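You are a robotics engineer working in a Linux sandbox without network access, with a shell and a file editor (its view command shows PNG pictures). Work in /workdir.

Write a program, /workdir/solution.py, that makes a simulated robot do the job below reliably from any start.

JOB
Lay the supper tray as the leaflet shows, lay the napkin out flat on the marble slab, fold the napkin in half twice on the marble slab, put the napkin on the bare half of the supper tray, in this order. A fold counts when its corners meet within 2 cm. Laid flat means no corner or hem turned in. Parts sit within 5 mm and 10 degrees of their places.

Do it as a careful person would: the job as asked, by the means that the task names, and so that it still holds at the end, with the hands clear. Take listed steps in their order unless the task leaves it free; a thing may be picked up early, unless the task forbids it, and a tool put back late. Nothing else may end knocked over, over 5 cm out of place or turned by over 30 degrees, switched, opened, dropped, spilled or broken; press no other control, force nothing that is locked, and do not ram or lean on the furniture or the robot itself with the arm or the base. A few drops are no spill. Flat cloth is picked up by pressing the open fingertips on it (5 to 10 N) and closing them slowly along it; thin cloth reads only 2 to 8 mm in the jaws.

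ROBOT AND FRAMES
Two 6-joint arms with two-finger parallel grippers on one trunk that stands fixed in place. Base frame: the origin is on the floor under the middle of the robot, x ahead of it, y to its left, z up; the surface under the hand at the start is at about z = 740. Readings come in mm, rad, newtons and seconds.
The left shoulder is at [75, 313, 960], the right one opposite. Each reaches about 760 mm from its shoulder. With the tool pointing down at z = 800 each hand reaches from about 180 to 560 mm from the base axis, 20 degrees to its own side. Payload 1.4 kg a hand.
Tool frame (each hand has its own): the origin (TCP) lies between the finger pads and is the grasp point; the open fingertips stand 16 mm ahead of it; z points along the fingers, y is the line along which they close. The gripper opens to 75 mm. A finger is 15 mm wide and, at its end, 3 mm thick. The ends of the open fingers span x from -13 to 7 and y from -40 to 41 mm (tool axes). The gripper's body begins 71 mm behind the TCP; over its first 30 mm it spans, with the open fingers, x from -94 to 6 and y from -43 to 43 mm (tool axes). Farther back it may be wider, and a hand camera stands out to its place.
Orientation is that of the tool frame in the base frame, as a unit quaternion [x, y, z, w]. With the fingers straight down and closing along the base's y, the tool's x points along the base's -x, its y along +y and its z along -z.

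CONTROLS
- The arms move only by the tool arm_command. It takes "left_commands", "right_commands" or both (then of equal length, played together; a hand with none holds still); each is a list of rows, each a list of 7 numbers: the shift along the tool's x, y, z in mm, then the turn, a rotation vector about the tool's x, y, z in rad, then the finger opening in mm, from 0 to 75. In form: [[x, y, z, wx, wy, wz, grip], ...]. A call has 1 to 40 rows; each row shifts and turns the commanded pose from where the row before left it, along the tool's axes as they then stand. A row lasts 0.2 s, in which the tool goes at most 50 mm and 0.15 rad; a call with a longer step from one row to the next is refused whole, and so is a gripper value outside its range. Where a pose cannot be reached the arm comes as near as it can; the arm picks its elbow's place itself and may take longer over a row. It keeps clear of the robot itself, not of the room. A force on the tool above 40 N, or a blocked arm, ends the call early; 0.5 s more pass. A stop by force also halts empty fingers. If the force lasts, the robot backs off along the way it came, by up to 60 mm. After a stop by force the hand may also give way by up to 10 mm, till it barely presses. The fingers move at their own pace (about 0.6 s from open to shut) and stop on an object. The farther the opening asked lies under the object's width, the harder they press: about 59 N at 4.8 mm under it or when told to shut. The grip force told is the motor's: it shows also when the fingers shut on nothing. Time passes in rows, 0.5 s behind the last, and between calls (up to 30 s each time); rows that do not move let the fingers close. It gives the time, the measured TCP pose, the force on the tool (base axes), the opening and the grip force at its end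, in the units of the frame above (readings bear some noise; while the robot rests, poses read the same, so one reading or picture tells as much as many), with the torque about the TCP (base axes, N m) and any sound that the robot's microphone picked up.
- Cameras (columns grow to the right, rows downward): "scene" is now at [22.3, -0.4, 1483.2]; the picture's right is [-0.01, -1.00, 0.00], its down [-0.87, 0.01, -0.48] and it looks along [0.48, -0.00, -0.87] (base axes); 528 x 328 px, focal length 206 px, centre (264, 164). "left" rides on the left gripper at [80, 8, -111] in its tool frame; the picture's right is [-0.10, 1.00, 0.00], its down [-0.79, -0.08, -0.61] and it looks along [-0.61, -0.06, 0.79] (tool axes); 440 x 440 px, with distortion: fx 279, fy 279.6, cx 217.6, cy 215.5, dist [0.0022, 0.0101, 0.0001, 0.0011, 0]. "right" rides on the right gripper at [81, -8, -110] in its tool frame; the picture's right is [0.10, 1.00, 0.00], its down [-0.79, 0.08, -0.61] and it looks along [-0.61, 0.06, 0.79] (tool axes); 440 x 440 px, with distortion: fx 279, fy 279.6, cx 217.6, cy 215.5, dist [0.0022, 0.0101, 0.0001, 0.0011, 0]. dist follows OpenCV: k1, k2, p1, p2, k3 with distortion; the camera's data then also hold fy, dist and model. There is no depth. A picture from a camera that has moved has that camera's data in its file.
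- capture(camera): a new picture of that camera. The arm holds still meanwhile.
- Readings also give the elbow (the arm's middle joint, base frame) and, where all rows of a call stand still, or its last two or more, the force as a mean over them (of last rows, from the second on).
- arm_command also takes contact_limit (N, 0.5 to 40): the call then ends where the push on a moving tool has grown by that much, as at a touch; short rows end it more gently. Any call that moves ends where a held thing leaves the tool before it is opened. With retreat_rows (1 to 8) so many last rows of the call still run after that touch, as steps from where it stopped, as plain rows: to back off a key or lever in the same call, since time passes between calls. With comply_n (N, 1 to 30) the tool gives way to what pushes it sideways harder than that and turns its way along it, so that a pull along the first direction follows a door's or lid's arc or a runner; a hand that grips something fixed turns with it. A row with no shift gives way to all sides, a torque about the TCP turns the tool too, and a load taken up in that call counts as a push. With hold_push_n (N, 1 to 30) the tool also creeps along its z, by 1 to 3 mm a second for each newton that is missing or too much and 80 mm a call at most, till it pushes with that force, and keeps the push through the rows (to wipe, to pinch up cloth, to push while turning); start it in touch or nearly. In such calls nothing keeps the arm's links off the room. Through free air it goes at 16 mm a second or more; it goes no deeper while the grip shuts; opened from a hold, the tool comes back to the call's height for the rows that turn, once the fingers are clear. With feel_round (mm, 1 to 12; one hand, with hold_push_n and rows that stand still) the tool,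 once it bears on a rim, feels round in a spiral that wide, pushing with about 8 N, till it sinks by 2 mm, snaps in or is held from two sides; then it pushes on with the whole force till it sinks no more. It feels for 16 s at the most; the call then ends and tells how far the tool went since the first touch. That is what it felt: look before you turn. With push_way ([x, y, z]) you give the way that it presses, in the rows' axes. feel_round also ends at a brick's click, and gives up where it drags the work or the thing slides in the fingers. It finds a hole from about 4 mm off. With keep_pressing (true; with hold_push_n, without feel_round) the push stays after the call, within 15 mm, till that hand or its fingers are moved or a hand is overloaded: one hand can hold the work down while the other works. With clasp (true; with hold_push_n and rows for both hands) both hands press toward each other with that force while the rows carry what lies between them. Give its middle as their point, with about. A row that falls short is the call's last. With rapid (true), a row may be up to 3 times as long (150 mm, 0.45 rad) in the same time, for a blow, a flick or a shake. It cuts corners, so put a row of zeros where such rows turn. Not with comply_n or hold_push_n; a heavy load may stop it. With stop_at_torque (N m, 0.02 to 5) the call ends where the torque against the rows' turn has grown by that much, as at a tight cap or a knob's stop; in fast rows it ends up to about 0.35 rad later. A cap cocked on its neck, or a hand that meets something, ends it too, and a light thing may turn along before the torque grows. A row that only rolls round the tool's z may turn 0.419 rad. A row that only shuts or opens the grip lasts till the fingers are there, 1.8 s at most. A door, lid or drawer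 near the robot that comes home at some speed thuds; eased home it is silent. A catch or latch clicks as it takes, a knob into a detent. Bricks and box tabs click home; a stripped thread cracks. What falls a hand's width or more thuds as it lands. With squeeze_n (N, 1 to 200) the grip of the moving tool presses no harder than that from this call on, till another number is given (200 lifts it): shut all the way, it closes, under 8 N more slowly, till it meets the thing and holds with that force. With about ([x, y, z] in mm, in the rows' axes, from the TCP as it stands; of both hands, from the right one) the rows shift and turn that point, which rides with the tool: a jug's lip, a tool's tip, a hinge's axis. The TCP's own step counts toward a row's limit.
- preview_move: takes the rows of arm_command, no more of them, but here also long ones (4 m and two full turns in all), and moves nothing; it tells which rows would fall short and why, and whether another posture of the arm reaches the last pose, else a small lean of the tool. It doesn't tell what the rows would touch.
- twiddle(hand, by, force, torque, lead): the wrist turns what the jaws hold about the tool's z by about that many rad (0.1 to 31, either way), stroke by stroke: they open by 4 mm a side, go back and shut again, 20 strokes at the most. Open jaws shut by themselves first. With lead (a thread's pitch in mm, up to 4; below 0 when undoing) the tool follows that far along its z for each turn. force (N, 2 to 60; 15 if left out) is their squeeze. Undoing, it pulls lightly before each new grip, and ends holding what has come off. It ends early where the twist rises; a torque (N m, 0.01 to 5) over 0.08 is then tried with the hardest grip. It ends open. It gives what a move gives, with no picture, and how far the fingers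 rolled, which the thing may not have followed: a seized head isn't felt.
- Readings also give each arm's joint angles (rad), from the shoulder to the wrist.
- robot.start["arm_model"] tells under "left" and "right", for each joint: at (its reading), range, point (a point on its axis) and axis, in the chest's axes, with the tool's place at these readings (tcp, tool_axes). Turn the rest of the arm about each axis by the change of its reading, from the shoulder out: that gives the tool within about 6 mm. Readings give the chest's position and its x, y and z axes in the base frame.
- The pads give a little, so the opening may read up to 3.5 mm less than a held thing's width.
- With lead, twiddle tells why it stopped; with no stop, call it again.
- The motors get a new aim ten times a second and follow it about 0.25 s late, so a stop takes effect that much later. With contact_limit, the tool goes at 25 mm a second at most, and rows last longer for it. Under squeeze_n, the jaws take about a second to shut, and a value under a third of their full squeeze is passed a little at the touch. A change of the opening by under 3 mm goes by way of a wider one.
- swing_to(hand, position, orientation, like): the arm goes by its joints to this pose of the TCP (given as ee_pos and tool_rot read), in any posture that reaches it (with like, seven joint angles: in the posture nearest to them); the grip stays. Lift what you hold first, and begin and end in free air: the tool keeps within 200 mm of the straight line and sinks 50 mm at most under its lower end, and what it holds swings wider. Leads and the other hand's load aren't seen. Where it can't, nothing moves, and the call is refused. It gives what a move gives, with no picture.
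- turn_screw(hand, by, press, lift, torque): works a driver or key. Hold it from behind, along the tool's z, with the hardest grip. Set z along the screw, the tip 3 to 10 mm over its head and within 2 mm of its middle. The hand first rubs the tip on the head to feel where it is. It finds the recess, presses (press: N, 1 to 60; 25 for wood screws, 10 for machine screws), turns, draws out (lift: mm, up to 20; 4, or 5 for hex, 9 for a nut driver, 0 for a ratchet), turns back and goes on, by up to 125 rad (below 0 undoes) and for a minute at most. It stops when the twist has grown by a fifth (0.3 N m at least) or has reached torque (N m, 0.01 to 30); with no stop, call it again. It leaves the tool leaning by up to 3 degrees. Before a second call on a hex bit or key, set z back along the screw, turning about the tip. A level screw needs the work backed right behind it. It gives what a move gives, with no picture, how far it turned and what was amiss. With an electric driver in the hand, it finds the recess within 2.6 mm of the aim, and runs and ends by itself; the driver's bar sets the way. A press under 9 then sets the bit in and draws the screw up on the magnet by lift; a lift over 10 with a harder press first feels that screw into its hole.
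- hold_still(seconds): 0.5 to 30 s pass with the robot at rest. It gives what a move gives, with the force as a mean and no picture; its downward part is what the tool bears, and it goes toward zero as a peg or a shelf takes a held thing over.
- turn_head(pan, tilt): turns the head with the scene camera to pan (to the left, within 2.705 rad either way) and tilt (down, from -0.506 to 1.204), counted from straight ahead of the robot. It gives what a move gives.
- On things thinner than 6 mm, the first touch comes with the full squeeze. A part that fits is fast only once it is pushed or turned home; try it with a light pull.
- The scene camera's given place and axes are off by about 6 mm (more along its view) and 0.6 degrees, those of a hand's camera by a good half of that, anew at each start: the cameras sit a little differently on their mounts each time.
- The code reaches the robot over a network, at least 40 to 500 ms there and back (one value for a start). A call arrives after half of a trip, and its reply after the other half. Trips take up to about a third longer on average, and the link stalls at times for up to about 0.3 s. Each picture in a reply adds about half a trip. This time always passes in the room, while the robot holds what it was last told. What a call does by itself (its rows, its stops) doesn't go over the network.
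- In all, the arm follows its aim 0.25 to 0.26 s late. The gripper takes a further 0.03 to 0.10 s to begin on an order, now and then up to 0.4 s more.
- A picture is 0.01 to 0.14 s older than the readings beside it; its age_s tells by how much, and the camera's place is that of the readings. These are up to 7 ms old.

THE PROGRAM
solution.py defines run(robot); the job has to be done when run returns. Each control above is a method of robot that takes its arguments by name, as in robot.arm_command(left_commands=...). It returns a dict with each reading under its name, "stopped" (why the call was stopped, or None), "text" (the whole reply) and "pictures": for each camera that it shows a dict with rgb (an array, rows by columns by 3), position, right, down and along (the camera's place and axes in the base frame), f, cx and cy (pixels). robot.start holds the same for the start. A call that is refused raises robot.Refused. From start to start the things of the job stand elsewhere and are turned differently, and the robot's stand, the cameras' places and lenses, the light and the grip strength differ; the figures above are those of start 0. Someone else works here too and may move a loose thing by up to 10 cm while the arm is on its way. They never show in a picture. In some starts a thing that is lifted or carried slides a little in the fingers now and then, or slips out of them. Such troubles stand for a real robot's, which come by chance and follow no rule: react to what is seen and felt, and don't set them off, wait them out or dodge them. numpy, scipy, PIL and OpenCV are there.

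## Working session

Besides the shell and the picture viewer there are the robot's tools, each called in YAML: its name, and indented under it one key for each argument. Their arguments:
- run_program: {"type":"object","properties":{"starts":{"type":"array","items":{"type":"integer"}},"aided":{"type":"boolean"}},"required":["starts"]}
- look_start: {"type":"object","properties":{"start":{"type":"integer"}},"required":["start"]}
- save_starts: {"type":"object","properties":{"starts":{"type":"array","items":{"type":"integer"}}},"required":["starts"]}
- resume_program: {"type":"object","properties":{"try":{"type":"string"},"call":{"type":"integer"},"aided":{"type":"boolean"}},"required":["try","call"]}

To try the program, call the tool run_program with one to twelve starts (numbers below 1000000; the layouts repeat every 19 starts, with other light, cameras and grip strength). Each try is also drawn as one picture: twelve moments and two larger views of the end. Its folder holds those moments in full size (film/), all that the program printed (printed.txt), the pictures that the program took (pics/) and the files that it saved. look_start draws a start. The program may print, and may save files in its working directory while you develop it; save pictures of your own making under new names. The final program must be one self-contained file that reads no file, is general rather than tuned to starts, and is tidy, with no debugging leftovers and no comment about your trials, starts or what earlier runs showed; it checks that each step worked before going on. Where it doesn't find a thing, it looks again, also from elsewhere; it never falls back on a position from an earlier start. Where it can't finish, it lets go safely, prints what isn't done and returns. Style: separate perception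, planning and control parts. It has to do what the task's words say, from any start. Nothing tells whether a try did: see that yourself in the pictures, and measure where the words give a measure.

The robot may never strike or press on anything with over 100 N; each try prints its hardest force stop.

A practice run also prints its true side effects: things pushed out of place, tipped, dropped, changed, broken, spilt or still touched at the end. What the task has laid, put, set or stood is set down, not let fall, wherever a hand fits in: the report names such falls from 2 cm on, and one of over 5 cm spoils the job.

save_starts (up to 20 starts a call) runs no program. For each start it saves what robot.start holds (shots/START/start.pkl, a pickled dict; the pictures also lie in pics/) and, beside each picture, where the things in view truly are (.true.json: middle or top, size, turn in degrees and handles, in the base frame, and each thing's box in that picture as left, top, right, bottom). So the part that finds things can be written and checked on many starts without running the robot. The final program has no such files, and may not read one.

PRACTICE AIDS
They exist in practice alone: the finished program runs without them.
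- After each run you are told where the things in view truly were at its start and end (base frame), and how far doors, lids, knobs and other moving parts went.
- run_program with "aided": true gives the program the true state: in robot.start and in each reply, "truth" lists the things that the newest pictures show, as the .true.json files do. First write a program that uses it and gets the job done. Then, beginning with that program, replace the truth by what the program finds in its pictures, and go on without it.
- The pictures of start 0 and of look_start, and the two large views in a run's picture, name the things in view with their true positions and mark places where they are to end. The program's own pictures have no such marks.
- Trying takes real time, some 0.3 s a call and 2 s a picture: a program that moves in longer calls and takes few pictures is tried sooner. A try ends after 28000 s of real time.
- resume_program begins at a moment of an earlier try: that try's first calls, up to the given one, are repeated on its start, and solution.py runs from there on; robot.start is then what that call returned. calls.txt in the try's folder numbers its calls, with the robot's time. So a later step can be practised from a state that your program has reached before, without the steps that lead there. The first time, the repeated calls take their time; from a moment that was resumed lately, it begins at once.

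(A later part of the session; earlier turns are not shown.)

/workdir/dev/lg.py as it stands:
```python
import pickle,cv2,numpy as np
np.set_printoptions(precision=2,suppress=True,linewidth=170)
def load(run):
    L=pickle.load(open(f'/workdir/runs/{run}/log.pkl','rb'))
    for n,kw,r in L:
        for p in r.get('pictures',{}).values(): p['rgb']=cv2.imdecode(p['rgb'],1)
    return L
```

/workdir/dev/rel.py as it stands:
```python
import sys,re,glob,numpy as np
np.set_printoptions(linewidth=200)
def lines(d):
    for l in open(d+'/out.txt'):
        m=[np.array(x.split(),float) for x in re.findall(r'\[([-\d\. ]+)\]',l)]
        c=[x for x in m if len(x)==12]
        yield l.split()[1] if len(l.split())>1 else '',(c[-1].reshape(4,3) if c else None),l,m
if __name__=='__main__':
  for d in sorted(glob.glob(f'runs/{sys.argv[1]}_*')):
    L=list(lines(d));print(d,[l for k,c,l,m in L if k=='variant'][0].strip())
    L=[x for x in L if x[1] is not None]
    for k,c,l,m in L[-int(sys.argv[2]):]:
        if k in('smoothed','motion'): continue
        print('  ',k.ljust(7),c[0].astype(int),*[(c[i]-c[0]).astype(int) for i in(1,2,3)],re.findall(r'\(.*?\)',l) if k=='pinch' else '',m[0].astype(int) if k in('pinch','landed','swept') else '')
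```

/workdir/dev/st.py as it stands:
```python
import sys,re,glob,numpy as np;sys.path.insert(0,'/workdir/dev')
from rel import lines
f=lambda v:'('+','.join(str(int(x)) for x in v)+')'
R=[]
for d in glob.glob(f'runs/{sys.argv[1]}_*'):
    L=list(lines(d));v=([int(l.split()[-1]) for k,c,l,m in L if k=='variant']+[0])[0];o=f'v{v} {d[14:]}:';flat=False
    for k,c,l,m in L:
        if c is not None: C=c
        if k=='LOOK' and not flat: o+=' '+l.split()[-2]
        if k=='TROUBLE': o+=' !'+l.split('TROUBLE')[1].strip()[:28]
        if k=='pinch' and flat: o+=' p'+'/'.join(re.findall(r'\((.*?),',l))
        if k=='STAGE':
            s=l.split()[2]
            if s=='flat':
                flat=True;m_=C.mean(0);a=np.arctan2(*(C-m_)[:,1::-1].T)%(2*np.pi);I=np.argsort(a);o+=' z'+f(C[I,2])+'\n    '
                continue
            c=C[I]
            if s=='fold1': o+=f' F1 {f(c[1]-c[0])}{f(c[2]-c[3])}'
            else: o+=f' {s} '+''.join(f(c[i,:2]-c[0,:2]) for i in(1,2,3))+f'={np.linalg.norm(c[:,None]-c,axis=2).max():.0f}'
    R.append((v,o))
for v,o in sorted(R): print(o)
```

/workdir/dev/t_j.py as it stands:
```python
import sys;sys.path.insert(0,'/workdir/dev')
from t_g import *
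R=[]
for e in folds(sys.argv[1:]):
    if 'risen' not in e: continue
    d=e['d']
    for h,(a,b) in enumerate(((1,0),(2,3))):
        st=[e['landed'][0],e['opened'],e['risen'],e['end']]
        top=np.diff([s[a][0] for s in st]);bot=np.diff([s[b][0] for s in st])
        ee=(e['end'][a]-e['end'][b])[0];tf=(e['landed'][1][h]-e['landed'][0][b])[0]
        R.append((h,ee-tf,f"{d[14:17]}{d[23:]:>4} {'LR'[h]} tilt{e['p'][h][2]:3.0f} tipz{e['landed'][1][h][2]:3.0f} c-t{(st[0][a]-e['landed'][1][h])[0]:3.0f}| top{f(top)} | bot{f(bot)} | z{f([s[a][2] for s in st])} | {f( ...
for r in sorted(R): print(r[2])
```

run_program:
  starts: [520,539,558,577,521,540,515,534,516,535,596]
  aided: true

```text
start 520: the program ran to its end; ended at 543 s after 220 calls; force stops 0; side effects: none; picture: runs/053_start520/film.png
truly, at the start (base frame, mm): pudding cup middle [439.0, 497.0, 777.0], turned -133.0 degrees; cream bottle middle [298.0, 679.0, 780.0], turned -99.0 degrees; cinnamon shaker middle [463.0, 595.0, 779.0], turned 175.0 degrees; pudding spoon middle [234.0, 567.0, 765.0], turned -93.0 degrees; napkin middle [332.0, 263.0, 758.0], its own corners [[353.0, 341.0, 741.0], [363.0, 216.0, 741.0], [297.0, 161.0, 741.0], [220.0, 309.0, 741.0]], 32% lying open; marble slab top [365.0, 280.0, 740.0], turned -90.0 degrees; bare half of the supper tray top [286.0, -50.0, 748.0], turned -90.0 degrees; supper tray middle [350.0, -50.0, 752.0], turned -90.0 degrees; serving board middle [329.0, 559.0, 750.0], turned -93.0 degrees
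truly, at the end (base frame, mm): cream bottle middle [298.0, 679.0, 780.0], turned -99.0 degrees; napkin middle [291.0, -50.0, 753.0], its own corners [[364.0, 14.0, 749.0], [349.0, 21.0, 749.0], [365.0, 24.0, 749.0], [363.0, 14.0, 753.0]], 26% lying open; bare half of the supper tray top [286.0, -50.0, 748.0], turned -90.0 degrees
truly, parts that move: left lid clip turns from 0 (shut) to 70 (open) degrees: 70 at the start, 70 to 70 on the way, 70 at the end; little cooker dial turns from 0 (shut) to 180 (open) degrees: 0 at the start, 0 to 0 on the way, 0 at the end
real time 800 cpu 66 MB 512

start 539: the program ran to its end; ended at 615 s after 239 calls; force stops 0; side effects: none; picture: runs/053_start539/film.png
truly, at the start (base frame, mm): pudding cup middle [439.0, 498.0, 777.0], turned -133.0 degrees; cream bottle middle [298.0, 679.0, 780.0], turned -99.0 degrees; cinnamon shaker middle [463.0, 596.0, 779.0], turned 175.0 degrees; pudding spoon middle [234.0, 567.0, 765.0], turned -92.0 degrees; napkin middle [332.0, 263.0, 758.0], its own corners [[353.0, 341.0, 741.0], [363.0, 216.0, 741.0], [296.0, 161.0, 741.0], [219.0, 309.0, 741.0]], 32% lying open; marble slab top [365.0, 280.0, 740.0], turned -90.0 degrees; bare half of the supper tray top [286.0, -50.0, 748.0], turned -90.0 degrees; supper tray middle [350.0, -50.0, 752.0], turned -90.0 degrees; serving board middle [328.0, 559.0, 750.0], turned -92.0 degrees
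truly, at the end (base frame, mm): pudding cup middle [450.0, 508.0, 777.0], turned -135.0 degrees; cream bottle middle [298.0, 679.0, 780.0], turned -99.0 degrees; cinnamon shaker middle [463.0, 596.0, 779.0], turned 175.0 degrees; pudding spoon middle [234.0, 567.0, 765.0], turned -92.0 degrees; napkin middle [281.0, -57.0, 753.0], its own corners [[333.0, 13.0, 749.0], [353.0, 6.0, 751.0], [360.0, 19.0, 753.0], [348.0, 4.0, 758.0]], 27% lying open; marble slab top [365.0, 280.0, 740.0], turned -90.0 degrees; bare half of the supper tray top [286.0, -50.0, 748.0], turned -90.0 degrees
truly, parts that move: left lid clip turns from 0 (shut) to 70 (open) degrees: 70 at the start, 70 to 70 on the way, 70 at the end; little cooker dial turns from 0 (shut) to 180 (open) degrees: 0 at the start, 0 to 0 on the way, 0 at the end
real time 855 cpu 54 MB 475

start 558: the program ran to its end; ended at 517 s after 215 calls; force stops 0; side effects: none; picture: runs/053_start558/film.png
truly, at the start (base frame, mm): pudding cup middle [439.0, 497.0, 777.0], turned -133.0 degrees; cream bottle middle [298.0, 679.0, 780.0], turned -99.0 degrees; cinnamon shaker middle [463.0, 595.0, 779.0], turned 175.0 degrees; pudding spoon middle [234.0, 567.0, 765.0], turned -93.0 degrees; napkin middle [332.0, 263.0, 758.0], its own corners [[353.0, 341.0, 741.0], [363.0, 216.0, 741.0], [297.0, 161.0, 741.0], [220.0, 309.0, 741.0]], 32% lying open; marble slab top [365.0, 280.0, 740.0], turned -90.0 degrees; bare half of the supper tray top [286.0, -50.0, 748.0], turned -90.0 degrees; supper tray middle [350.0, -50.0, 752.0], turned -90.0 degrees; serving board middle [329.0, 559.0, 750.0], turned -93.0 degrees
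truly, at the end (base frame, mm): pudding cup middle [442.0, 502.0, 777.0], turned -136.0 degrees; cream bottle middle [298.0, 679.0, 780.0], turned -99.0 degrees; cinnamon shaker middle [463.0, 595.0, 779.0], turned 175.0 degrees; pudding spoon middle [234.0, 567.0, 765.0], turned -93.0 degrees; napkin middle [292.0, -59.0, 752.0], its own corners [[362.0, 6.0, 749.0], [356.0, 12.0, 749.0], [370.0, 5.0, 749.0], [367.0, -1.0, 756.0]], 25% lying open; marble slab top [365.0, 280.0, 740.0], turned -90.0 degrees; bare half of the supper tray top [286.0, -50.0, 748.0], turned -90.0 degrees
truly, parts that move: left lid clip turns from 0 (shut) to 70 (open) degrees: 70 at the start, 70 to 70 on the way, 70 at the end; little cooker dial turns from 0 (shut) to 180 (open) degrees: 0 at the start, 0 to 0 on the way, 0 at the end
real time 804 cpu 58 MB 466

start 577: the program ran to its end; ended at 597 s after 252 calls; force stops 0; side effects: none; picture: runs/053_start577/film.png
truly, at the start (base frame, mm): pudding cup middle [439.0, 498.0, 777.0], turned -133.0 degrees; cream bottle middle [298.0, 679.0, 780.0], turned -99.0 degrees; cinnamon shaker middle [463.0, 596.0, 779.0], turned 175.0 degrees; pudding spoon middle [234.0, 567.0, 765.0], turned -92.0 degrees; napkin middle [332.0, 263.0, 758.0], its own corners [[353.0, 341.0, 741.0], [363.0, 216.0, 741.0], [296.0, 161.0, 741.0], [219.0, 309.0, 741.0]], 32% lying open; marble slab top [365.0, 280.0, 740.0], turned -90.0 degrees; bare half of the supper tray top [286.0, -50.0, 748.0], turned -90.0 degrees; supper tray middle [350.0, -50.0, 752.0], turned -90.0 degrees; serving board middle [328.0, 559.0, 750.0], turned -92.0 degrees
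truly, at the end (base frame, mm): pudding cup middle [447.0, 509.0, 777.0], turned -133.0 degrees; cream bottle middle [298.0, 679.0, 780.0], turned -99.0 degrees; cinnamon shaker middle [463.0, 596.0, 779.0], turned 175.0 degrees; pudding spoon middle [234.0, 567.0, 765.0], turned -92.0 degrees; napkin middle [276.0, -36.0, 752.0], its own corners [[313.0, 52.0, 749.0], [315.0, 53.0, 750.0], [327.0, 52.0, 754.0], [330.0, 34.0, 762.0]], 26% lying open; marble slab top [365.0, 280.0, 740.0], turned -90.0 degrees; bare half of the supper tray top [286.0, -50.0, 748.0], turned -90.0 degrees
truly, parts that move: left lid clip turns from 0 (shut) to 70 (open) degrees: 70 at the start, 70 to 70 on the way, 70 at the end; little cooker dial turns from 0 (shut) to 180 (open) degrees: 0 at the start, 0 to 0 on the way, 0 at the end
real time 888 cpu 63 MB 478

start 521: the program ran to its end; ended at 973 s after 349 calls; force stops 1, the hardest at 40 N; side effects: none; picture: runs/053_start521/film.png
truly, at the start (base frame, mm): pudding cup middle [359.0, 544.0, 767.0], turned 29.0 degrees; cream bottle middle [171.0, 486.0, 780.0], turned -167.0 degrees; cinnamon shaker middle [448.0, 400.0, 779.0], turned -92.0 degrees; pudding spoon middle [258.0, 385.0, 765.0], turned -85.0 degrees; napkin middle [332.0, 113.0, 758.0], its own corners [[353.0, 191.0, 741.0], [363.0, 66.0, 741.0], [297.0, 11.0, 741.0], [220.0, 159.0, 741.0]], 32% lying open; marble slab top [365.0, 130.0, 740.0], turned -90.0 degrees; bare half of the supper tray top [286.0, -200.0, 748.0], turned -90.0 degrees; supper tray middle [350.0, -200.0, 752.0], turned -90.0 degrees; serving board middle [352.0, 391.0, 750.0], turned -85.0 degrees
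truly, at the end (base frame, mm): pudding cup middle [359.0, 544.0, 767.0], turned 29.0 degrees; cream bottle middle [171.0, 486.0, 780.0], turned -167.0 degrees; cinnamon shaker middle [448.0, 400.0, 779.0], turned -92.0 degrees; pudding spoon middle [255.0, 382.0, 763.0], turned -123.0 degrees; napkin middle [344.0, 178.0, 746.0], its own corners [[480.0, 316.0, 741.0], [441.0, 110.0, 746.0], [220.0, 28.0, 743.0], [258.0, 259.0, 755.0]], 73% lying open; marble slab top [365.0, 130.0, 740.0], turned -90.0 degrees; supper tray leaflet middle [722.0, 110.0, 873.0], turned -109.0 degrees; supper tray middle [350.0, -200.0, 752.0], turned -90.0 degrees; serving board middle [352.0, 391.0, 750.0], turned -85.0 degrees
truly, parts that move: left lid clip turns from 0 (shut) to 70 (open) degrees: 70 at the start, 70 to 70 on the way, 70 at the end
CRASH Trouble("the napkin doesn't lie flat")
real time 1292 cpu 76 MB 481

start 540: the program ran to its end; ended at 649 s after 274 calls; force stops 0; side effects: none; picture: runs/053_start540/film.png
truly, at the start (base frame, mm): pudding cup middle [359.0, 544.0, 767.0], turned 29.0 degrees; cream bottle middle [171.0, 486.0, 780.0], turned -167.0 degrees; cinnamon shaker middle [448.0, 400.0, 779.0], turned -92.0 degrees; pudding spoon middle [258.0, 385.0, 765.0], turned -85.0 degrees; napkin middle [332.0, 113.0, 758.0], its own corners [[353.0, 191.0, 741.0], [363.0, 66.0, 741.0], [297.0, 11.0, 741.0], [220.0, 159.0, 741.0]], 32% lying open; marble slab top [365.0, 130.0, 740.0], turned -90.0 degrees; bare half of the supper tray top [286.0, -200.0, 748.0], turned -90.0 degrees; supper tray middle [350.0, -200.0, 752.0], turned -90.0 degrees; serving board middle [352.0, 391.0, 750.0], turned -85.0 degrees
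truly, at the end (base frame, mm): pudding cup middle [359.0, 544.0, 767.0], turned 29.0 degrees; cream bottle middle [171.0, 486.0, 780.0], turned -167.0 degrees; cinnamon shaker middle [447.0, 401.0, 779.0], turned -94.0 degrees; pudding spoon middle [256.0, 389.0, 765.0], turned -86.0 degrees; napkin middle [280.0, -210.0, 752.0], its own corners [[342.0, -131.0, 750.0], [355.0, -136.0, 757.0], [352.0, -142.0, 756.0], [339.0, -146.0, 755.0]], 26% lying open; marble slab top [365.0, 130.0, 740.0], turned -90.0 degrees; bare half of the supper tray top [286.0, -200.0, 748.0], turned -90.0 degrees
truly, parts that move: left lid clip turns from 0 (shut) to 70 (open) degrees: 70 at the start, 70 to 70 on the way, 70 at the end
real time 870 cpu 69 MB 504

start 515: the program ran to its end; ended at 633 s after 247 calls; force stops 0; side effects: none; picture: runs/053_start515/film.png
truly, at the start (base frame, mm): pudding cup middle [499.0, 589.0, 767.0], turned 72.0 degrees; cream bottle middle [296.0, 707.0, 790.0], turned -2.0 degrees; cinnamon shaker middle [398.0, 713.0, 769.0], turned -132.0 degrees; pudding spoon middle [219.0, 666.0, 765.0], turned -108.0 degrees; napkin middle [332.0, 313.0, 758.0], its own corners [[353.0, 391.0, 741.0], [363.0, 266.0, 741.0], [296.0, 211.0, 741.0], [219.0, 359.0, 741.0]], 32% lying open; bare half of the supper tray top [286.0, 0.0, 748.0], turned -90.0 degrees; supper tray middle [350.0, 0.0, 752.0], turned -90.0 degrees; serving board middle [309.0, 633.0, 750.0], turned -108.0 degrees
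truly, at the end (base frame, mm): pudding cup middle [499.0, 589.0, 767.0], turned 72.0 degrees; cream bottle middle [296.0, 707.0, 790.0], turned -2.0 degrees; cinnamon shaker middle [398.0, 713.0, 769.0], turned -132.0 degrees; pudding spoon middle [219.0, 666.0, 765.0], turned -108.0 degrees; napkin middle [262.0, 20.0, 754.0], its own corners [[310.0, 112.0, 766.0], [307.0, 105.0, 761.0], [275.0, 113.0, 761.0], [298.0, 95.0, 758.0]], 26% lying open; marble slab top [365.0, 330.0, 740.0], turned -90.0 degrees; bare half of the supper tray top [286.0, 0.0, 748.0], turned -90.0 degrees
truly, parts that move: left lid clip turns from 0 (shut) to 70 (open) degrees: 70 at the start, 70 to 70 on the way, 70 at the end
real time 954 cpu 67 MB 471

start 534: the program ran to its end; ended at 547 s after 245 calls; force stops 0; side effects: none; picture: runs/053_start534/film.png
truly, at the start (base frame, mm): pudding cup middle [500.0, 589.0, 767.0], turned 71.0 degrees; cream bottle middle [296.0, 707.0, 790.0], turned -2.0 degrees; cinnamon shaker middle [398.0, 712.0, 769.0], turned -132.0 degrees; pudding spoon middle [220.0, 666.0, 765.0], turned -108.0 degrees; napkin middle [332.0, 313.0, 758.0], its own corners [[353.0, 391.0, 741.0], [363.0, 266.0, 741.0], [297.0, 211.0, 741.0], [220.0, 359.0, 741.0]], 32% lying open; marble slab top [365.0, 330.0, 740.0], turned -90.0 degrees; bare half of the supper tray top [286.0, 0.0, 748.0], turned -90.0 degrees; supper tray middle [350.0, 0.0, 752.0], turned -90.0 degrees; serving board middle [309.0, 633.0, 750.0], turned -108.0 degrees
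truly, at the end (base frame, mm): pudding cup middle [500.0, 589.0, 767.0], turned 71.0 degrees; cream bottle middle [296.0, 707.0, 790.0], turned -2.0 degrees; cinnamon shaker middle [398.0, 712.0, 769.0], turned -132.0 degrees; pudding spoon middle [220.0, 666.0, 765.0], turned -108.0 degrees; napkin middle [266.0, 6.0, 754.0], its own corners [[313.0, 94.0, 749.0], [310.0, 101.0, 750.0], [328.0, 80.0, 751.0], [310.0, 77.0, 754.0]], 26% lying open; marble slab top [365.0, 330.0, 740.0], turned -90.0 degrees; bare half of the supper tray top [286.0, 0.0, 748.0], turned -90.0 degrees
truly, parts that move: left lid clip turns from 0 (shut) to 70 (open) degrees: 70 at the start, 70 to 70 on the way, 70 at the end
real time 839 cpu 56 MB 467

start 516: the program ran to its end; ended at 614 s after 243 calls; force stops 0; side effects: none; picture: runs/053_start516/film.png
truly, at the start (base frame, mm): pudding cup middle [571.0, 608.0, 767.0], turned 56.0 degrees; cream bottle middle [408.0, 746.0, 759.0], turned -171.0 degrees; cinnamon shaker middle [337.0, 726.0, 755.0], turned 12.0 degrees; pudding spoon middle [305.0, 595.0, 765.0], turned -79.0 degrees; napkin middle [382.0, 313.0, 758.0], its own corners [[403.0, 391.0, 741.0], [413.0, 266.0, 741.0], [347.0, 211.0, 741.0], [270.0, 359.0, 741.0]], 32% lying open; bare half of the supper tray top [336.0, 0.0, 748.0], turned -90.0 degrees; supper tray middle [400.0, 0.0, 752.0], turned -90.0 degrees; serving board middle [399.0, 609.0, 750.0], turned -79.0 degrees
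truly, at the end (base frame, mm): pudding cup middle [571.0, 608.0, 767.0], turned 56.0 degrees; cream bottle middle [408.0, 746.0, 759.0], turned -171.0 degrees; cinnamon shaker middle [337.0, 726.0, 755.0], turned 12.0 degrees; pudding spoon middle [305.0, 595.0, 765.0], turned -79.0 degrees; napkin middle [347.0, -12.0, 753.0], its own corners [[406.0, 50.0, 751.0], [377.0, 50.0, 751.0], [410.0, 55.0, 754.0], [407.0, 45.0, 763.0]], 23% lying open; marble slab top [415.0, 330.0, 740.0], turned -90.0 degrees; bare half of the supper tray top [336.0, 0.0, 748.0], turned -90.0 degrees
truly, parts that move: left lid clip turns from 0 (shut) to 70 (open) degrees: 70 at the start, 70 to 70 on the way, 70 at the end; right lid clip turns from 0 (shut) to 70 (open) degrees: 70 at the start, 70 to 70 on the way, 70 at the end
real time 919 cpu 65 MB 492

start 535: the program ran to its end; ended at 939 s after 363 calls; force stops 0; side effects: none; picture: runs/053_start535/film.png
truly, at the start (base frame, mm): pudding cup middle [571.0, 608.0, 767.0], turned 56.0 degrees; cream bottle middle [408.0, 746.0, 759.0], turned -171.0 degrees; cinnamon shaker middle [336.0, 726.0, 755.0], turned 12.0 degrees; pudding spoon middle [304.0, 595.0, 765.0], turned -79.0 degrees; napkin middle [382.0, 313.0, 758.0], its own corners [[403.0, 391.0, 741.0], [413.0, 266.0, 741.0], [346.0, 211.0, 741.0], [269.0, 359.0, 741.0]], 32% lying open; marble slab top [415.0, 330.0, 740.0], turned -90.0 degrees; bare half of the supper tray top [336.0, 0.0, 748.0], turned -90.0 degrees; supper tray middle [400.0, 0.0, 752.0], turned -90.0 degrees; serving board middle [398.0, 609.0, 750.0], turned -79.0 degrees; coaster middle [325.0, -395.0, 743.0], turned -90.0 degrees
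truly, at the end (base frame, mm): pudding cup middle [571.0, 608.0, 767.0], turned 56.0 degrees; pudding spoon middle [304.0, 595.0, 765.0], turned -79.0 degrees; napkin middle [331.0, 309.0, 745.0], its own corners [[423.0, 460.0, 748.0], [347.0, 390.0, 745.0], [273.0, 196.0, 756.0], [426.0, 210.0, 761.0]], 55% lying open; marble slab top [415.0, 330.0, 740.0], turned -90.0 degrees; bare half of the supper tray top [336.0, 0.0, 748.0], turned -90.0 degrees; supper tray middle [400.0, 0.0, 752.0], turned -90.0 degrees; serving board middle [398.0, 609.0, 750.0], turned -79.0 degrees; supper tray leaflet middle [726.0, 229.0, 873.0], turned -80.0 degrees
truly, parts that move: left lid clip turns from 0 (shut) to 70 (open) degrees: 70 at the start, 70 to 70 on the way, 70 at the end; right lid clip turns from 0 (shut) to 70 (open) degrees: 70 at the start, 70 to 70 on the way, 70 at the end
CRASH Trouble("the napkin doesn't lie flat")
real time 1350 cpu 82 MB 495

start 596: the program ran to its end; ended at 562 s after 241 calls; force stops 0; side effects: none; picture: runs/053_start596/film.png
truly, at the start (base frame, mm): pudding cup middle [439.0, 497.0, 777.0], turned -133.0 degrees; cream bottle middle [298.0, 679.0, 780.0], turned -99.0 degrees; cinnamon shaker middle [463.0, 595.0, 779.0], turned 175.0 degrees; pudding spoon middle [234.0, 567.0, 765.0], turned -93.0 degrees; napkin middle [332.0, 263.0, 758.0], its own corners [[353.0, 341.0, 741.0], [363.0, 216.0, 741.0], [297.0, 161.0, 741.0], [220.0, 309.0, 741.0]], 32% lying open; marble slab top [365.0, 280.0, 740.0], turned -90.0 degrees; bare half of the supper tray top [286.0, -50.0, 748.0], turned -90.0 degrees; supper tray middle [350.0, -50.0, 752.0], turned -90.0 degrees; serving board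 middle [329.0, 559.0, 750.0], turned -93.0 degrees
truly, at the end (base frame, mm): pudding cup middle [441.0, 522.0, 777.0], turned -152.0 degrees; cinnamon shaker middle [463.0, 595.0, 779.0], turned 175.0 degrees; pudding spoon middle [234.0, 567.0, 765.0], turned -93.0 degrees; napkin middle [298.0, -62.0, 752.0], its own corners [[369.0, -3.0, 749.0], [369.0, 3.0, 749.0], [373.0, 3.0, 749.0], [364.0, -3.0, 756.0]], 25% lying open; marble slab top [365.0, 280.0, 740.0], turned -90.0 degrees; bare half of the supper tray top [286.0, -50.0, 748.0], turned -90.0 degrees
truly, parts that move: left lid clip turns from 0 (shut) to 70 (open) degrees: 70 at the start, 70 to 70 on the way, 70 at the end; right lid clip turns from 0 (shut) to 70 (open) degrees: 70 at the start, 70 to 70 on the way, 70 at the end
real time 902 cpu 63 MB 482
```

```bash
cd /workdir; python3 dev/st.py 053 | cut -c1-330; python3 dev/t_g.py 053; python3 dev/t_j.py 053; python3 dev/t_i.py 053
```

```text
v0 515: 0.32 0.39 0.93 0.96 z(3,16,1,14)
     p1.6/1.6 F1 (-5,-2,1)(-12,11,2) p7.0 !the cloth is wedged between  p3.1 fold2 (-2,-6)(-21,7)(-10,-14)=28 ironed (-2,-7)(-21,13)(-6,-2)=28 ironed (-2,-6)(-20,13)(-5,0)=26 even (-3,-8)(-21,11)(-7,-5)=26 p2.7 tray (-3,-7)(-35,1)(-12,-17)=35
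v1 596: 0.32 0.44 0.81 0.96 0.96 z(1,17,1,9)
     p1.6/1.8 F1 (-1,9,0)(23,6,9) p9.6 !the cloth is wedged between  p3.4 fold2 (-1,7)(-1,10)(-18,-4)=24 ironed (0,7)(4,9)(-6,3)=13 p2.1 tray (0,6)(4,6)(-5,0)=13
v2 577: 0.32 0.45 0.87 0.96 0.96 z(1,13,1,13)
     !a hand was stopped ['stopped p1.6/1.4 F1 (3,-2,4)(14,2,-4) p7.5 !the cloth is wedged between  p2.6 fold2 (2,1)(14,-2)(3,-21)=28 ironed (2,0)(14,-1)(13,-16)=24 p2.2 tray (2,1)(14,0)(17,-18)=28
v3 516: 0.32 0.44 0.86 !a hand was stopped ['stopped 0.86 0.95 0.96 z(14,15,1,11)
     p1.8/1.6 F1 (-28,-6,17)(-2,2,8) p2.2 fold2 (-20,-4)(-2,9)(-6,-6)=24 ironed (-27,-6)(-1,7)(1,0)=31 p2.4 tray (-29,0)(4,5)(1,-5)=34
v4 534: 0.32 0.41 0.84 0.94 0.96 z(12,13,1,18)
     p1.8/2.0 F1 (1,7,0)(28,21,-6) p2.3 fold2 (1,8)(11,-14)(-10,-11)=24 ironed (1,7)(13,-15)(-7,-9)=25 even (1,8)(14,-14)(-6,-11)=26 even (-1,7)(12,-13)(-5,-11)=24 even (-1,8)(12,-12)(-5,-9)=24 p2.1 tray (-3,7)(15,-14)(-3,-17)=28
v5 535: 0.32 !a hand was stopped ['stopped 0.34 0.69 0.68 0.69 !a hand was stopped [None, No 0.71 0.74 0.7 0.59 0.58 0.63 0.67 0.53 0.5
v6 520: 0.32 0.43 0.87 0.96 0.97 z(1,13,7,14)
     p1.8/1.8 F1 (-15,9,0)(5,5,0) p3.0 fold2 (-15,6)(1,9)(-1,-6)=24 ironed (-15,6)(3,10)(3,7)=18 p7.0 tray (-15,7)(1,10)(-1,0)=17
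v7 521: 0.32 0.41 0.87 0.88 0.88 0.78 !a hand was stopped ['stopped 0.77 0.63 0.61 0.44 0.42 0.51 0.58 0.71 !the fingers closed on nothin
v8 558: 0.32 0.42 0.86 0.95 0.96 z(8,12,1,20)
     p1.8/1.5 F1 (-6,6,1)(3,5,8) p3.9 fold2 (-5,6)(8,0)(4,-8)=20 ironed (-5,5)(9,-1)(6,-5)=17 p2.7 tray (-6,6)(8,-1)(5,-7)=18
v9 539: 0.32 0.42 0.71 0.83 0.89 0.89 z(15,12,1,11)
     p1.7/1.7 F1 (8,-13,14)(19,3,8) p2.3 fold2 (19,-11)(25,4)(4,-11)=27 ironed (20,-11)(26,8)(10,-9)=27 p2.5 tray (20,-7)(27,6)(15,-9)=28
v10 540: 0.32 !a hand was stopped ['stopped 0.33 0.38 0.95 !the fingers closed on nothin 0.96 0.95 0.97 z(3,4,8,12)
     p1.9/1.7 F1 (20,-3,5)(19,5,-2) p4.1 fold2 (20,-4)(24,-7)(1,-9)=27 ironed (21,-3)(25,-6)(5,-6)=26 even (20,-5)(24,-7)(8,-8)=25 even (20,-5)(24,-8)(9,-9)=25 even (20,-6)(24,-8)(8,-9)=25 p2.0 tray (13,-5)(10,-11)(-3,-15)=19
            op yaw tilt     |flat-tip|F0  F1  z   | w1 corner  | landed     | tf   e stored top side
053 516 L   18  92   0 z 15| -16  18| 228 146 125|   0  17  14|   5  15  12| -24 -28  -4  21 129
053 520 L   18  94   0 z 13| -20  18| 258 185 124|  -1  18  17|   5  16  15| -29 -15  14  23 146
053 558 L   18  91   0 z 12| -18  16| 260 188 126|   1  15  15|   7  12  14| -22  -6  16  20 148
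053 596 L   16  94   0 z 17|  -7  16| 260 185 124|   0  16  16|   5  15  15| -19  -1  18  22 142
053 515 L   16  96   0 z 16|  -6  11| 261 191 122|   3  10  16|  11  10  16| -29  -5  24  19 145
053 534 L   18  96   0 z 13| -15   9| 263 195 124|   2  10  13|   8   7  12| -23   1  24  22 135
053 539 L   17  84   0 z 10| -22  11| 247 162 125|   1   7   4|   3   3   3| -22   8  30  16 143
053 540 L   19 -89   5 z  4| -26  15| 255 184 124|   2   6  12|   5   7  12| -27  20  47  17 144
053 515 R   16  94  10 z  1| -12  29| 257 177 127|   5  18   3|   4  20   2| -28 -12  16  19 146
053 558 R   15  92  10 z  1| -18  23| 248 169 125|  -2  28  11| -15  15   4| -19   3  22  20 141
053 520 R   18  94  10 z  7| -21  28| 252 173 125|   4  22  13|   3  23  11| -20   5  25  23 143
053 516 R   16  93  10 z  1| -16  20| 265 179 125|   1  19  10|   6  23   1| -29  -2  27  21 131
053 596 R   18  94  10 z  1| -21  26| 247 162 124|  -1  17   1|   2  18  -4| -20  23  43  22 141
053 539 R   17  89   9 z  1| -14  30| 249 165 122|  -6  24  16|   0  28  11| -25  19  44  16 144
053 540 R   17  88   5 z  8| -14  19| 267 186 123|   3  22  11|   2  23  11| -33  19  52  17 139
053 534 R   20  94  10 z  1| -17  32| 256 173 126|   6  18   7|   5  21   6| -33  28  61  22 148
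053 516 L tilt  0 tipz 18 c-t  5| top  10 -50  51 | bot   0   0  20 | z  30  35  11  21 |  -24 -28  -4
053 520 L tilt  0 tipz 21 c-t  5| top  13   0  -7 | bot   0   0  -3 | z  36   1   1   1 |  -29 -15  14
053 558 L tilt  0 tipz 19 c-t  7| top  11   0   4 | bot   1   0   5 | z  33   2   2   2 |  -22  -6  16
053 596 L tilt  0 tipz 18 c-t  5| top  16   0  -7 | bot   0   0  -4 | z  33   1   1   1 |  -19  -1  18
053 515 L tilt  0 tipz 19 c-t 11| top  14   0  -8 | bot   0   1  -8 | z  35   2   2   2 |  -29  -5  24
053 534 L tilt  0 tipz 20 c-t  8| top  10   0   1 | bot   0   0  -5 | z  32  25  25   1 |  -23   1  24
053 539 L tilt  0 tipz 22 c-t  3| top  25   0   7 | bot   4   0   1 | z  25  16  16  16 |  -22   8  30
053 540 L tilt  5 tipz 17 c-t  5| top  35   0  14 | bot   0   0   7 | z  29  14  14   7 |  -27  20  47
053 515 R tilt 10 tipz 18 c-t  4| top  12   2   1 | bot  -2  -1   6 | z  20  13   9  16 |  -28 -12  16
053 558 R tilt 10 tipz 18 c-t-15| top  40   0  -1 | bot   6   0  -4 | z  22  25  25  16 |  -19   3  22
053 520 R tilt 10 tipz 18 c-t  3| top  27   0  -2 | bot   2   0   1 | z  29  16  16  10 |  -20   5  25
053 516 R tilt 10 tipz 21 c-t  6| top   4 -11  25 | bot   0   0  -3 | z  22  40   2  12 |  -29  -2  27
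053 596 R tilt 10 tipz 20 c-t  2| top  21   7  10 | bot   1   0  -4 | z  16  22  22  16 |  -20  23  43
053 539 R tilt  9 tipz 17 c-t  0| top  34   0   3 | bot   0   0  -7 | z  28  21  21  12 |  -25  19  44
053 540 R tilt  5 tipz 19 c-t  2| top  23  25  -1 | bot   0   1  -4 | z  30  31   7   2 |  -33  19  52
053 534 R tilt 10 tipz 25 c-t  5| top   7   0  42 | bot   0   0  -7 | z  31  29  28   9 |  -33  28  61
         op yaw tlt| C-tip flat | D-tip flat | C pinch    | D pinch    | C w1       | D w1       | tf |C-B end |D-C end
053 515  31  -4   0|  37 -12  16|  49 -23  14|  33 -10  23|  38 -22   8|  32  -1  22|  39 -11   7| -29| -19  13|  11 -21 167
053 516  22   5   0|  61 -31  12|  63 -33   4|  60 -25  23|  40  -9   4|  60   0  26|  35 -12   1| -31|  18  13|  -4 -15 195
053 520  30   2   0|  62 -30  10|  57 -35  10|  55 -12  20|  47 -14  13|  58  -7  18|  51 -13   9| -38|  16   3|  -2 -15 172
053 534  23   2   0|  68 -12   9|  40 -33  15|  63   5   0|  44  -5   6|  63  12   0|  43   5   1| -37|  10 -22| -21   3 167
053 539  23   5   0|  69 -36  12|  50 -39   4|  57 -22  11|  29 -23   8|  60 -21   7|  30 -24   5| -23|   6  15| -21 -15 192
053 540  41  -3   0|  72 -40   2|  53 -45   4|  61 -38   3|  42 -26   9|  64 -37  10|  43 -26   8| -25|   4  -3| -23  -2 202
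053 558  39  -1   0|  56 -29  16|  53 -34   8|  55 -22  22|  51 -20   8|  57 -18  20|  52 -15   5| -35|  13  -6|  -4  -8 169
053 577  26   1   0|  61 -34   4|  47 -36   8|  59  -8  15|  37 -12   3|  58 -11  14|  36 -13   3| -38|  12  -3| -11 -19 203
053 596  34   1   0|  60 -33  16|  37 -39   7|  49   8  27|  28  -9  13|  49  13  27|  30  -5  12| -40|   0   3| -17 -14 195
```

```bash
cd /workdir; grep -H -B1 "TROUBLE a hand" runs/053_*/out.txt | cut -c14-260; for s in 535 521; do grep -h "STEP\|LOOK\|pinch" runs/053_start$s/out.txt | head -16 | cut -c1-200; done
```

```text
t516/out.txt-81 STEP spread
t516/out.txt:90 TROUBLE a hand was stopped ['stopped in row 4 (right hand): the held thing left the tool; the commanded pose is now the measured one', 'stopped in row 4 (right hand): the held thing left the tool; the commanded pose is now the meas

t521/out.txt-142 STEP spread
t521/out.txt:150 TROUBLE a hand was stopped ['stopped in row 18 (left hand): the force on the tool passed its limit at 40 N (the readings are from after the stop); the commanded pose is now the measured one', 'stopped in row 18 (left hand): the fo

t535/out.txt-42 STEP draw_out
t535/out.txt:47 TROUBLE a hand was stopped ['stopped in row 12 (left hand): the held thing left the tool; the commanded pose is now the measured one', None]

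t535/out.txt-138 STEP spread
t535/out.txt:146 TROUBLE a hand was stopped [None, None]

t540/out.txt-42 STEP draw_out
t540/out.txt:47 TROUBLE a hand was stopped ['stopped in row 11 (left hand): the held thing left the tool; the commanded pose is now the measured one', None]

t577/out.txt-117 STAGE flat
t577/out.txt:122 TROUBLE a hand was stopped ['stopped in row 4 (right hand): the held thing left the tool; the commanded pose is now the measured one', 'stopped in row 4 (right hand): the held thing left the tool; the commanded pose is now the mea
42 LOOK 0.31 [201  55 229 209] 5  [403 391   1 413 266   1 346 211   1 269 359   1] 0.32 800.0
42 STEP draw_out
57 LOOK 0.33 [206  47 253 217] 9  [424 386   1 418 271   1 345 206   1 269 359   1] 0.34 797.0
57 STEP spread
66 pinch [(1.9, 97, -19), (1.9, 117, 34)] [276 330  11 332 230   8] [424 387   1 418 271   0 348 189   3 277 364   1] 0.33 797.0
86 LOOK 0.69 [296 152 291 272] 93  [536 417   1 451 242   1 264 173  10 270 428   1] 0.69 775.0
86 STEP spread
95 pinch [(2.2, 38, 4), (1.5, 54, 14)] [485 289   9 266 194   8] [540 421   1 447 243   1 266 193  21 276 428   1] 0.65 775.0
115 LOOK 0.7 [276 294 131 321] 1  [367 521  27 360 427   2 251 163  21 493 301  10] 0.68 767.0
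115 STEP spread
124 pinch [(1.5, 27, 9), (1.9, 67, 10)] [476 318   9 247 182  11] [379 528  24 372 420   1 245 177  24 459 310  21] 0.65 773.0
138 LOOK 0.7 [242 211 273 251] 105  [538 402   1 423 245   2 224 177  24 269 416  19] 0.69 770.0
138 STEP spread
161 LOOK 0.71 [244 215 270 255] 117  [539 396   1 431 235   3 215 193  12 271 417  19] 0.71 769.0
161 STEP spread
170 pinch [(1.9, 39, -10), (2.2, -33, -15)] [474 206  10 245 205  11] [538 396   1 428 221   5 218 204   4 271 416  19] 0.71 771.0
42 LOOK 0.3 [227  48 215 214] 2  [353 191   1 363  66   1 297  11   1 220 159   1] 0.32 800.0
42 STEP draw_out
47 pinch [(2.7, -33, 0)] [360 186   9] [357 173   1 370  73   1 296   7   1 218 160   1] 0.32 798.0
53 LOOK 0.39 [206 113 251 200] 48  [475 241   1 465 140   0 364  29  11 309 194  10] 0.41 790.0
53 STEP spread
61 pinch [(1.6, 102, -20), (1.8, 116, 14)] [330 180  11 375  53  11] [476 241   1 459 138   1 380  39  21 326 201  22] 0.38 787.0
80 LOOK 0.84 [284 238 283 255] 130  [490 290   1 542  23   1 257  20   7 251 264   3] 0.87 767.0
80 STEP spread
89 pinch [(1.9, 0, 14), (2.1, 60, 20)] [524  53   7 274  47  11] [492 292   1 535  50   7 269  31  22 251 258   4] 0.77 768.0
104 LOOK 0.89 [248 283 278 281] 137 [35 17 11  4  5 17  2 25] [524 255  11 247 272  15 287   0  11 484 -26  18] 0.88 759.0
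104 STEP turn_hem_out
117 LOOK 0.87 [265 284 287 256] 132  [524 255  10 244 271  15 283  20   6 475 -25  18] 0.88 764.0
117 STEP spread
126 pinch [(1.9, -37, 9), (1.9, -48, -15)] [474   0   8 262  45  11] [538 221   9 258 273  15 276  23  11 490 -12  22] 0.77 770.0
142 LOOK 0.79 [252 262 260 255] 137 [22 37 19 27 17 15 14 17] [523 270   1 500  41   5 272  52  16 278 260  20] 0.78 766.0
142 STEP spread
```

```bash
cd /workdir; cat dev/sv.py; python3 dev/sv.py 053 fold1 110 180 1 5
```

```text
# sv.py NNN stage[:k] half_x half_y zoom cols [starts] : overviews at a stage with true corners
from cache import *
n,st=sys.argv[1:3];hx,hy=map(int,sys.argv[3:5]);z=float(sys.argv[5]);ims=[]
for r in runs(n):
    if sys.argv[7:] and r[9:] not in sys.argv[7:]: continue
    if not os.path.exists(f'/workdir/runs/{r}/log.pkl'): continue
    A=overviews(r);fl=[o for o in A if o['stage']=='flat']
    if not fl: continue
    C=fl[0]['C'];I=np.argsort(S.heading(C-C.mean(0))%(2*np.pi));N=napkin(fl[0]);W=np.array([N.weave.place(c) for c in N.weave.corners])
    off=((W[2]-C[I[0]])+(W[0]-C[I[2]]))/2;off[2]=0
    for s in st.split(','):
        O=[o for o in A if o['stage']==s.split(':')[0]]
        if not O: continue
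        o=O[int((s+':0').split(':')[1])];im=cv2.imdecode(o['rgb'],1);im=cv2.resize(top(im[260-hx:260+hx,260-hy:260+hy]),None,fx=z,fy=z,interpolation=cv2.INTER_CUBIC)
        for nm,c,col in zip('ABCD',o['C'][I],[(0,0,255),(0,160,0),(0,0,0),(255,0,255)]):
            c=c+off;e=o['eye'][0];c=e+(c-e)*(o['m'][2]+3-e[2])/(c[2]-e[2]);p=tuple(np.int32((np.array([hx,hy])-(c-o['m'])[:2])[::-1]*z).tolist());cv2.circle(im,p,2,col,-1);cv2.putText(im,nm,(p[0]+2,p[1]-2),0,.35,col)
        cv2.putText(im,r[9:],(3,im.shape[0]-4),0,.5,(0,0,255));ims.append(im)
save(ims,int(sys.argv[6]))
```

View /workdir/tmp/a.png

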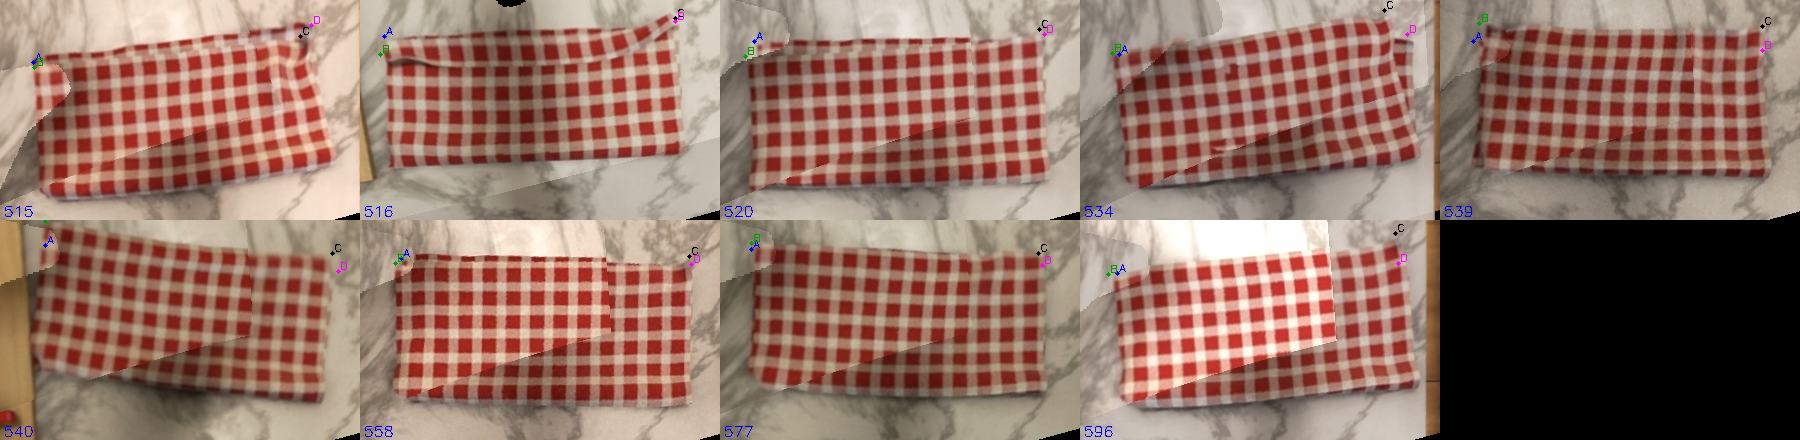

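```bash
cd /workdir; cat dev/t_rw.py; cat dev/pv.py; grep -h "watch\|landed\|opened\|risen\|smoothed" runs/053_start534/out.txt | head -7 | cut -c1-200; ls runs/053_start534/pics | sed -n 28,44p
```

```text
# t_rw.py watch_no cam x0 y0 x1 y1 scale cols runs..
import sys;sys.path.insert(0,'/workdir/dev')
from vw import *
from rel import lines
w,cam=int(sys.argv[1]),sys.argv[2];x0,y0,x1,y1=map(int,sys.argv[3:7]);sc=float(sys.argv[7]);R=[]
for n in sys.argv[9:]:
  for d in sorted(glob.glob(f'/workdir/runs/{n}_*')):
    I=None;W=[];e=None
    for k,c,l,m in lines(d):
        if c is not None: C=c
        if k=='STAGE' and 'flat' in l and I is None: I=np.argsort(np.arctan2(*(C-C.mean(0))[:,1::-1].T)%(2*np.pi));continue
        if I is None: continue
        if k=='watch': W.append(int(l.split()[0]))
        if k=='STAGE' and 'fold1' in l: c=C[I];e=(c[2]-c[3])[0],(c[1]-c[0])[0];break
    if e is None or not __import__('os').path.exists(d+'/log.pkl'): continue
    L=[l for l in pickle.load(open(d+'/log.pkl','rb')) if not l[0].startswith('note')]
    p=[l for l in L[:W[w]+1] if cam in l[2]['pictures']][-1];im=cv2.imdecode(p[2]['pictures'][cam]['rgb'],1)[y0:y1,x0:x1]
    im=cv2.resize(im,None,fx=sc,fy=sc,interpolation=cv2.INTER_CUBIC);im=np.uint8(255*(im/255)**.75);cv2.putText(im,f'{d[23:]} R{e[0]:.0f} L{e[1]:.0f}',(3,16),0,.6,(0,255,0),2);R.append((e[0],len(R),im))
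save([r[2] for r in sorted(R)],int(sys.argv[8]))
# pv.py RUN cols size first last : hand pictures of a run -> tmp/a.png
import sys;sys.path.insert(0,'/workdir/dev')
from lg import *
run,cols,size=sys.argv[1],int(sys.argv[2]),int(sys.argv[3])
c=[l for l in load(run) if not l[0].startswith('note')]
sel=[]
for a in sys.argv[4:]:
    lo,hi=(a.split('-')*2)[:2];sel+=range(int(lo),min(int(hi)+1,len(c)))
out=[]
for i in sel or range(1,len(c)):
    if c[i][0]=='capture':
        p=cv2.resize(list(c[i][2]['pictures'].values())[0]['rgb'][:370,35:405],(size,size),interpolation=cv2.INTER_AREA);cv2.putText(p,str(i),(3,14),0,.5,(0,255,0));out.append(p)
while len(out)%cols: out.append(out[0]*0)
cv2.imwrite('/workdir/tmp/a.png',np.vstack([np.hstack(out[i:i+cols]) for i in range(0,len(out),cols)])[...,::-1])
69 landed [279 413  12 281 202  13] [89, 67] [-1. -5.  2.  1.  4.  3.] [490 462   1 564 211   1 281 187  25 282 427  19] 0.79 769.0
95 landed [277 442  11 285 174  12] [90, 53] [-3. -7.  1.  5.  7.  2.] [530 462  12 280 445  10 282 159  22 530 193  21] 0.87 764.0
115 smoothed [528 461  12 257 437  14 264 150   1 546 184  18] 0.95 758.0
120 smoothed [527 461  12 243 436  13 264 150   1 546 184  18] 0.96 758.0
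135 watch [ 2 -4 -1 -4] [216 425 124 251 176 126] [411 437  12 218 435 137 257 158 133 424 161  18] 0.63 878.0
138 watch [ 1  1 -1 -2] [359 439  51 358 188  50] [411 437  12 366 447  64 364 169  55 424 160  17] 0.48 804.0
145 landed [389 444  20 392 198  25] [[-42, -3, 97], [10, 34, 96]] [412 441  10 397 451  32 397 177  31 425 159  17] 0.46 774.0
030_left.png
033_left.json
033_left.png
035_left.json
035_left.png
038_left.json
038_left.png
040_left.json
040_left.png
042_left.json
042_left.png
045_left.json
045_left.png
049_left.json
049_left.png
052_left.json
052_left.png
```

```bash
cd /workdir; python3 dev/t_rw.py 0 right 0 0 440 440 0.9 4 053; cp tmp/a.png tmp/b.png; python3 dev/t_rw.py 1 right 0 0 440 440 0.9 4 053
```

```text
(no output)
```

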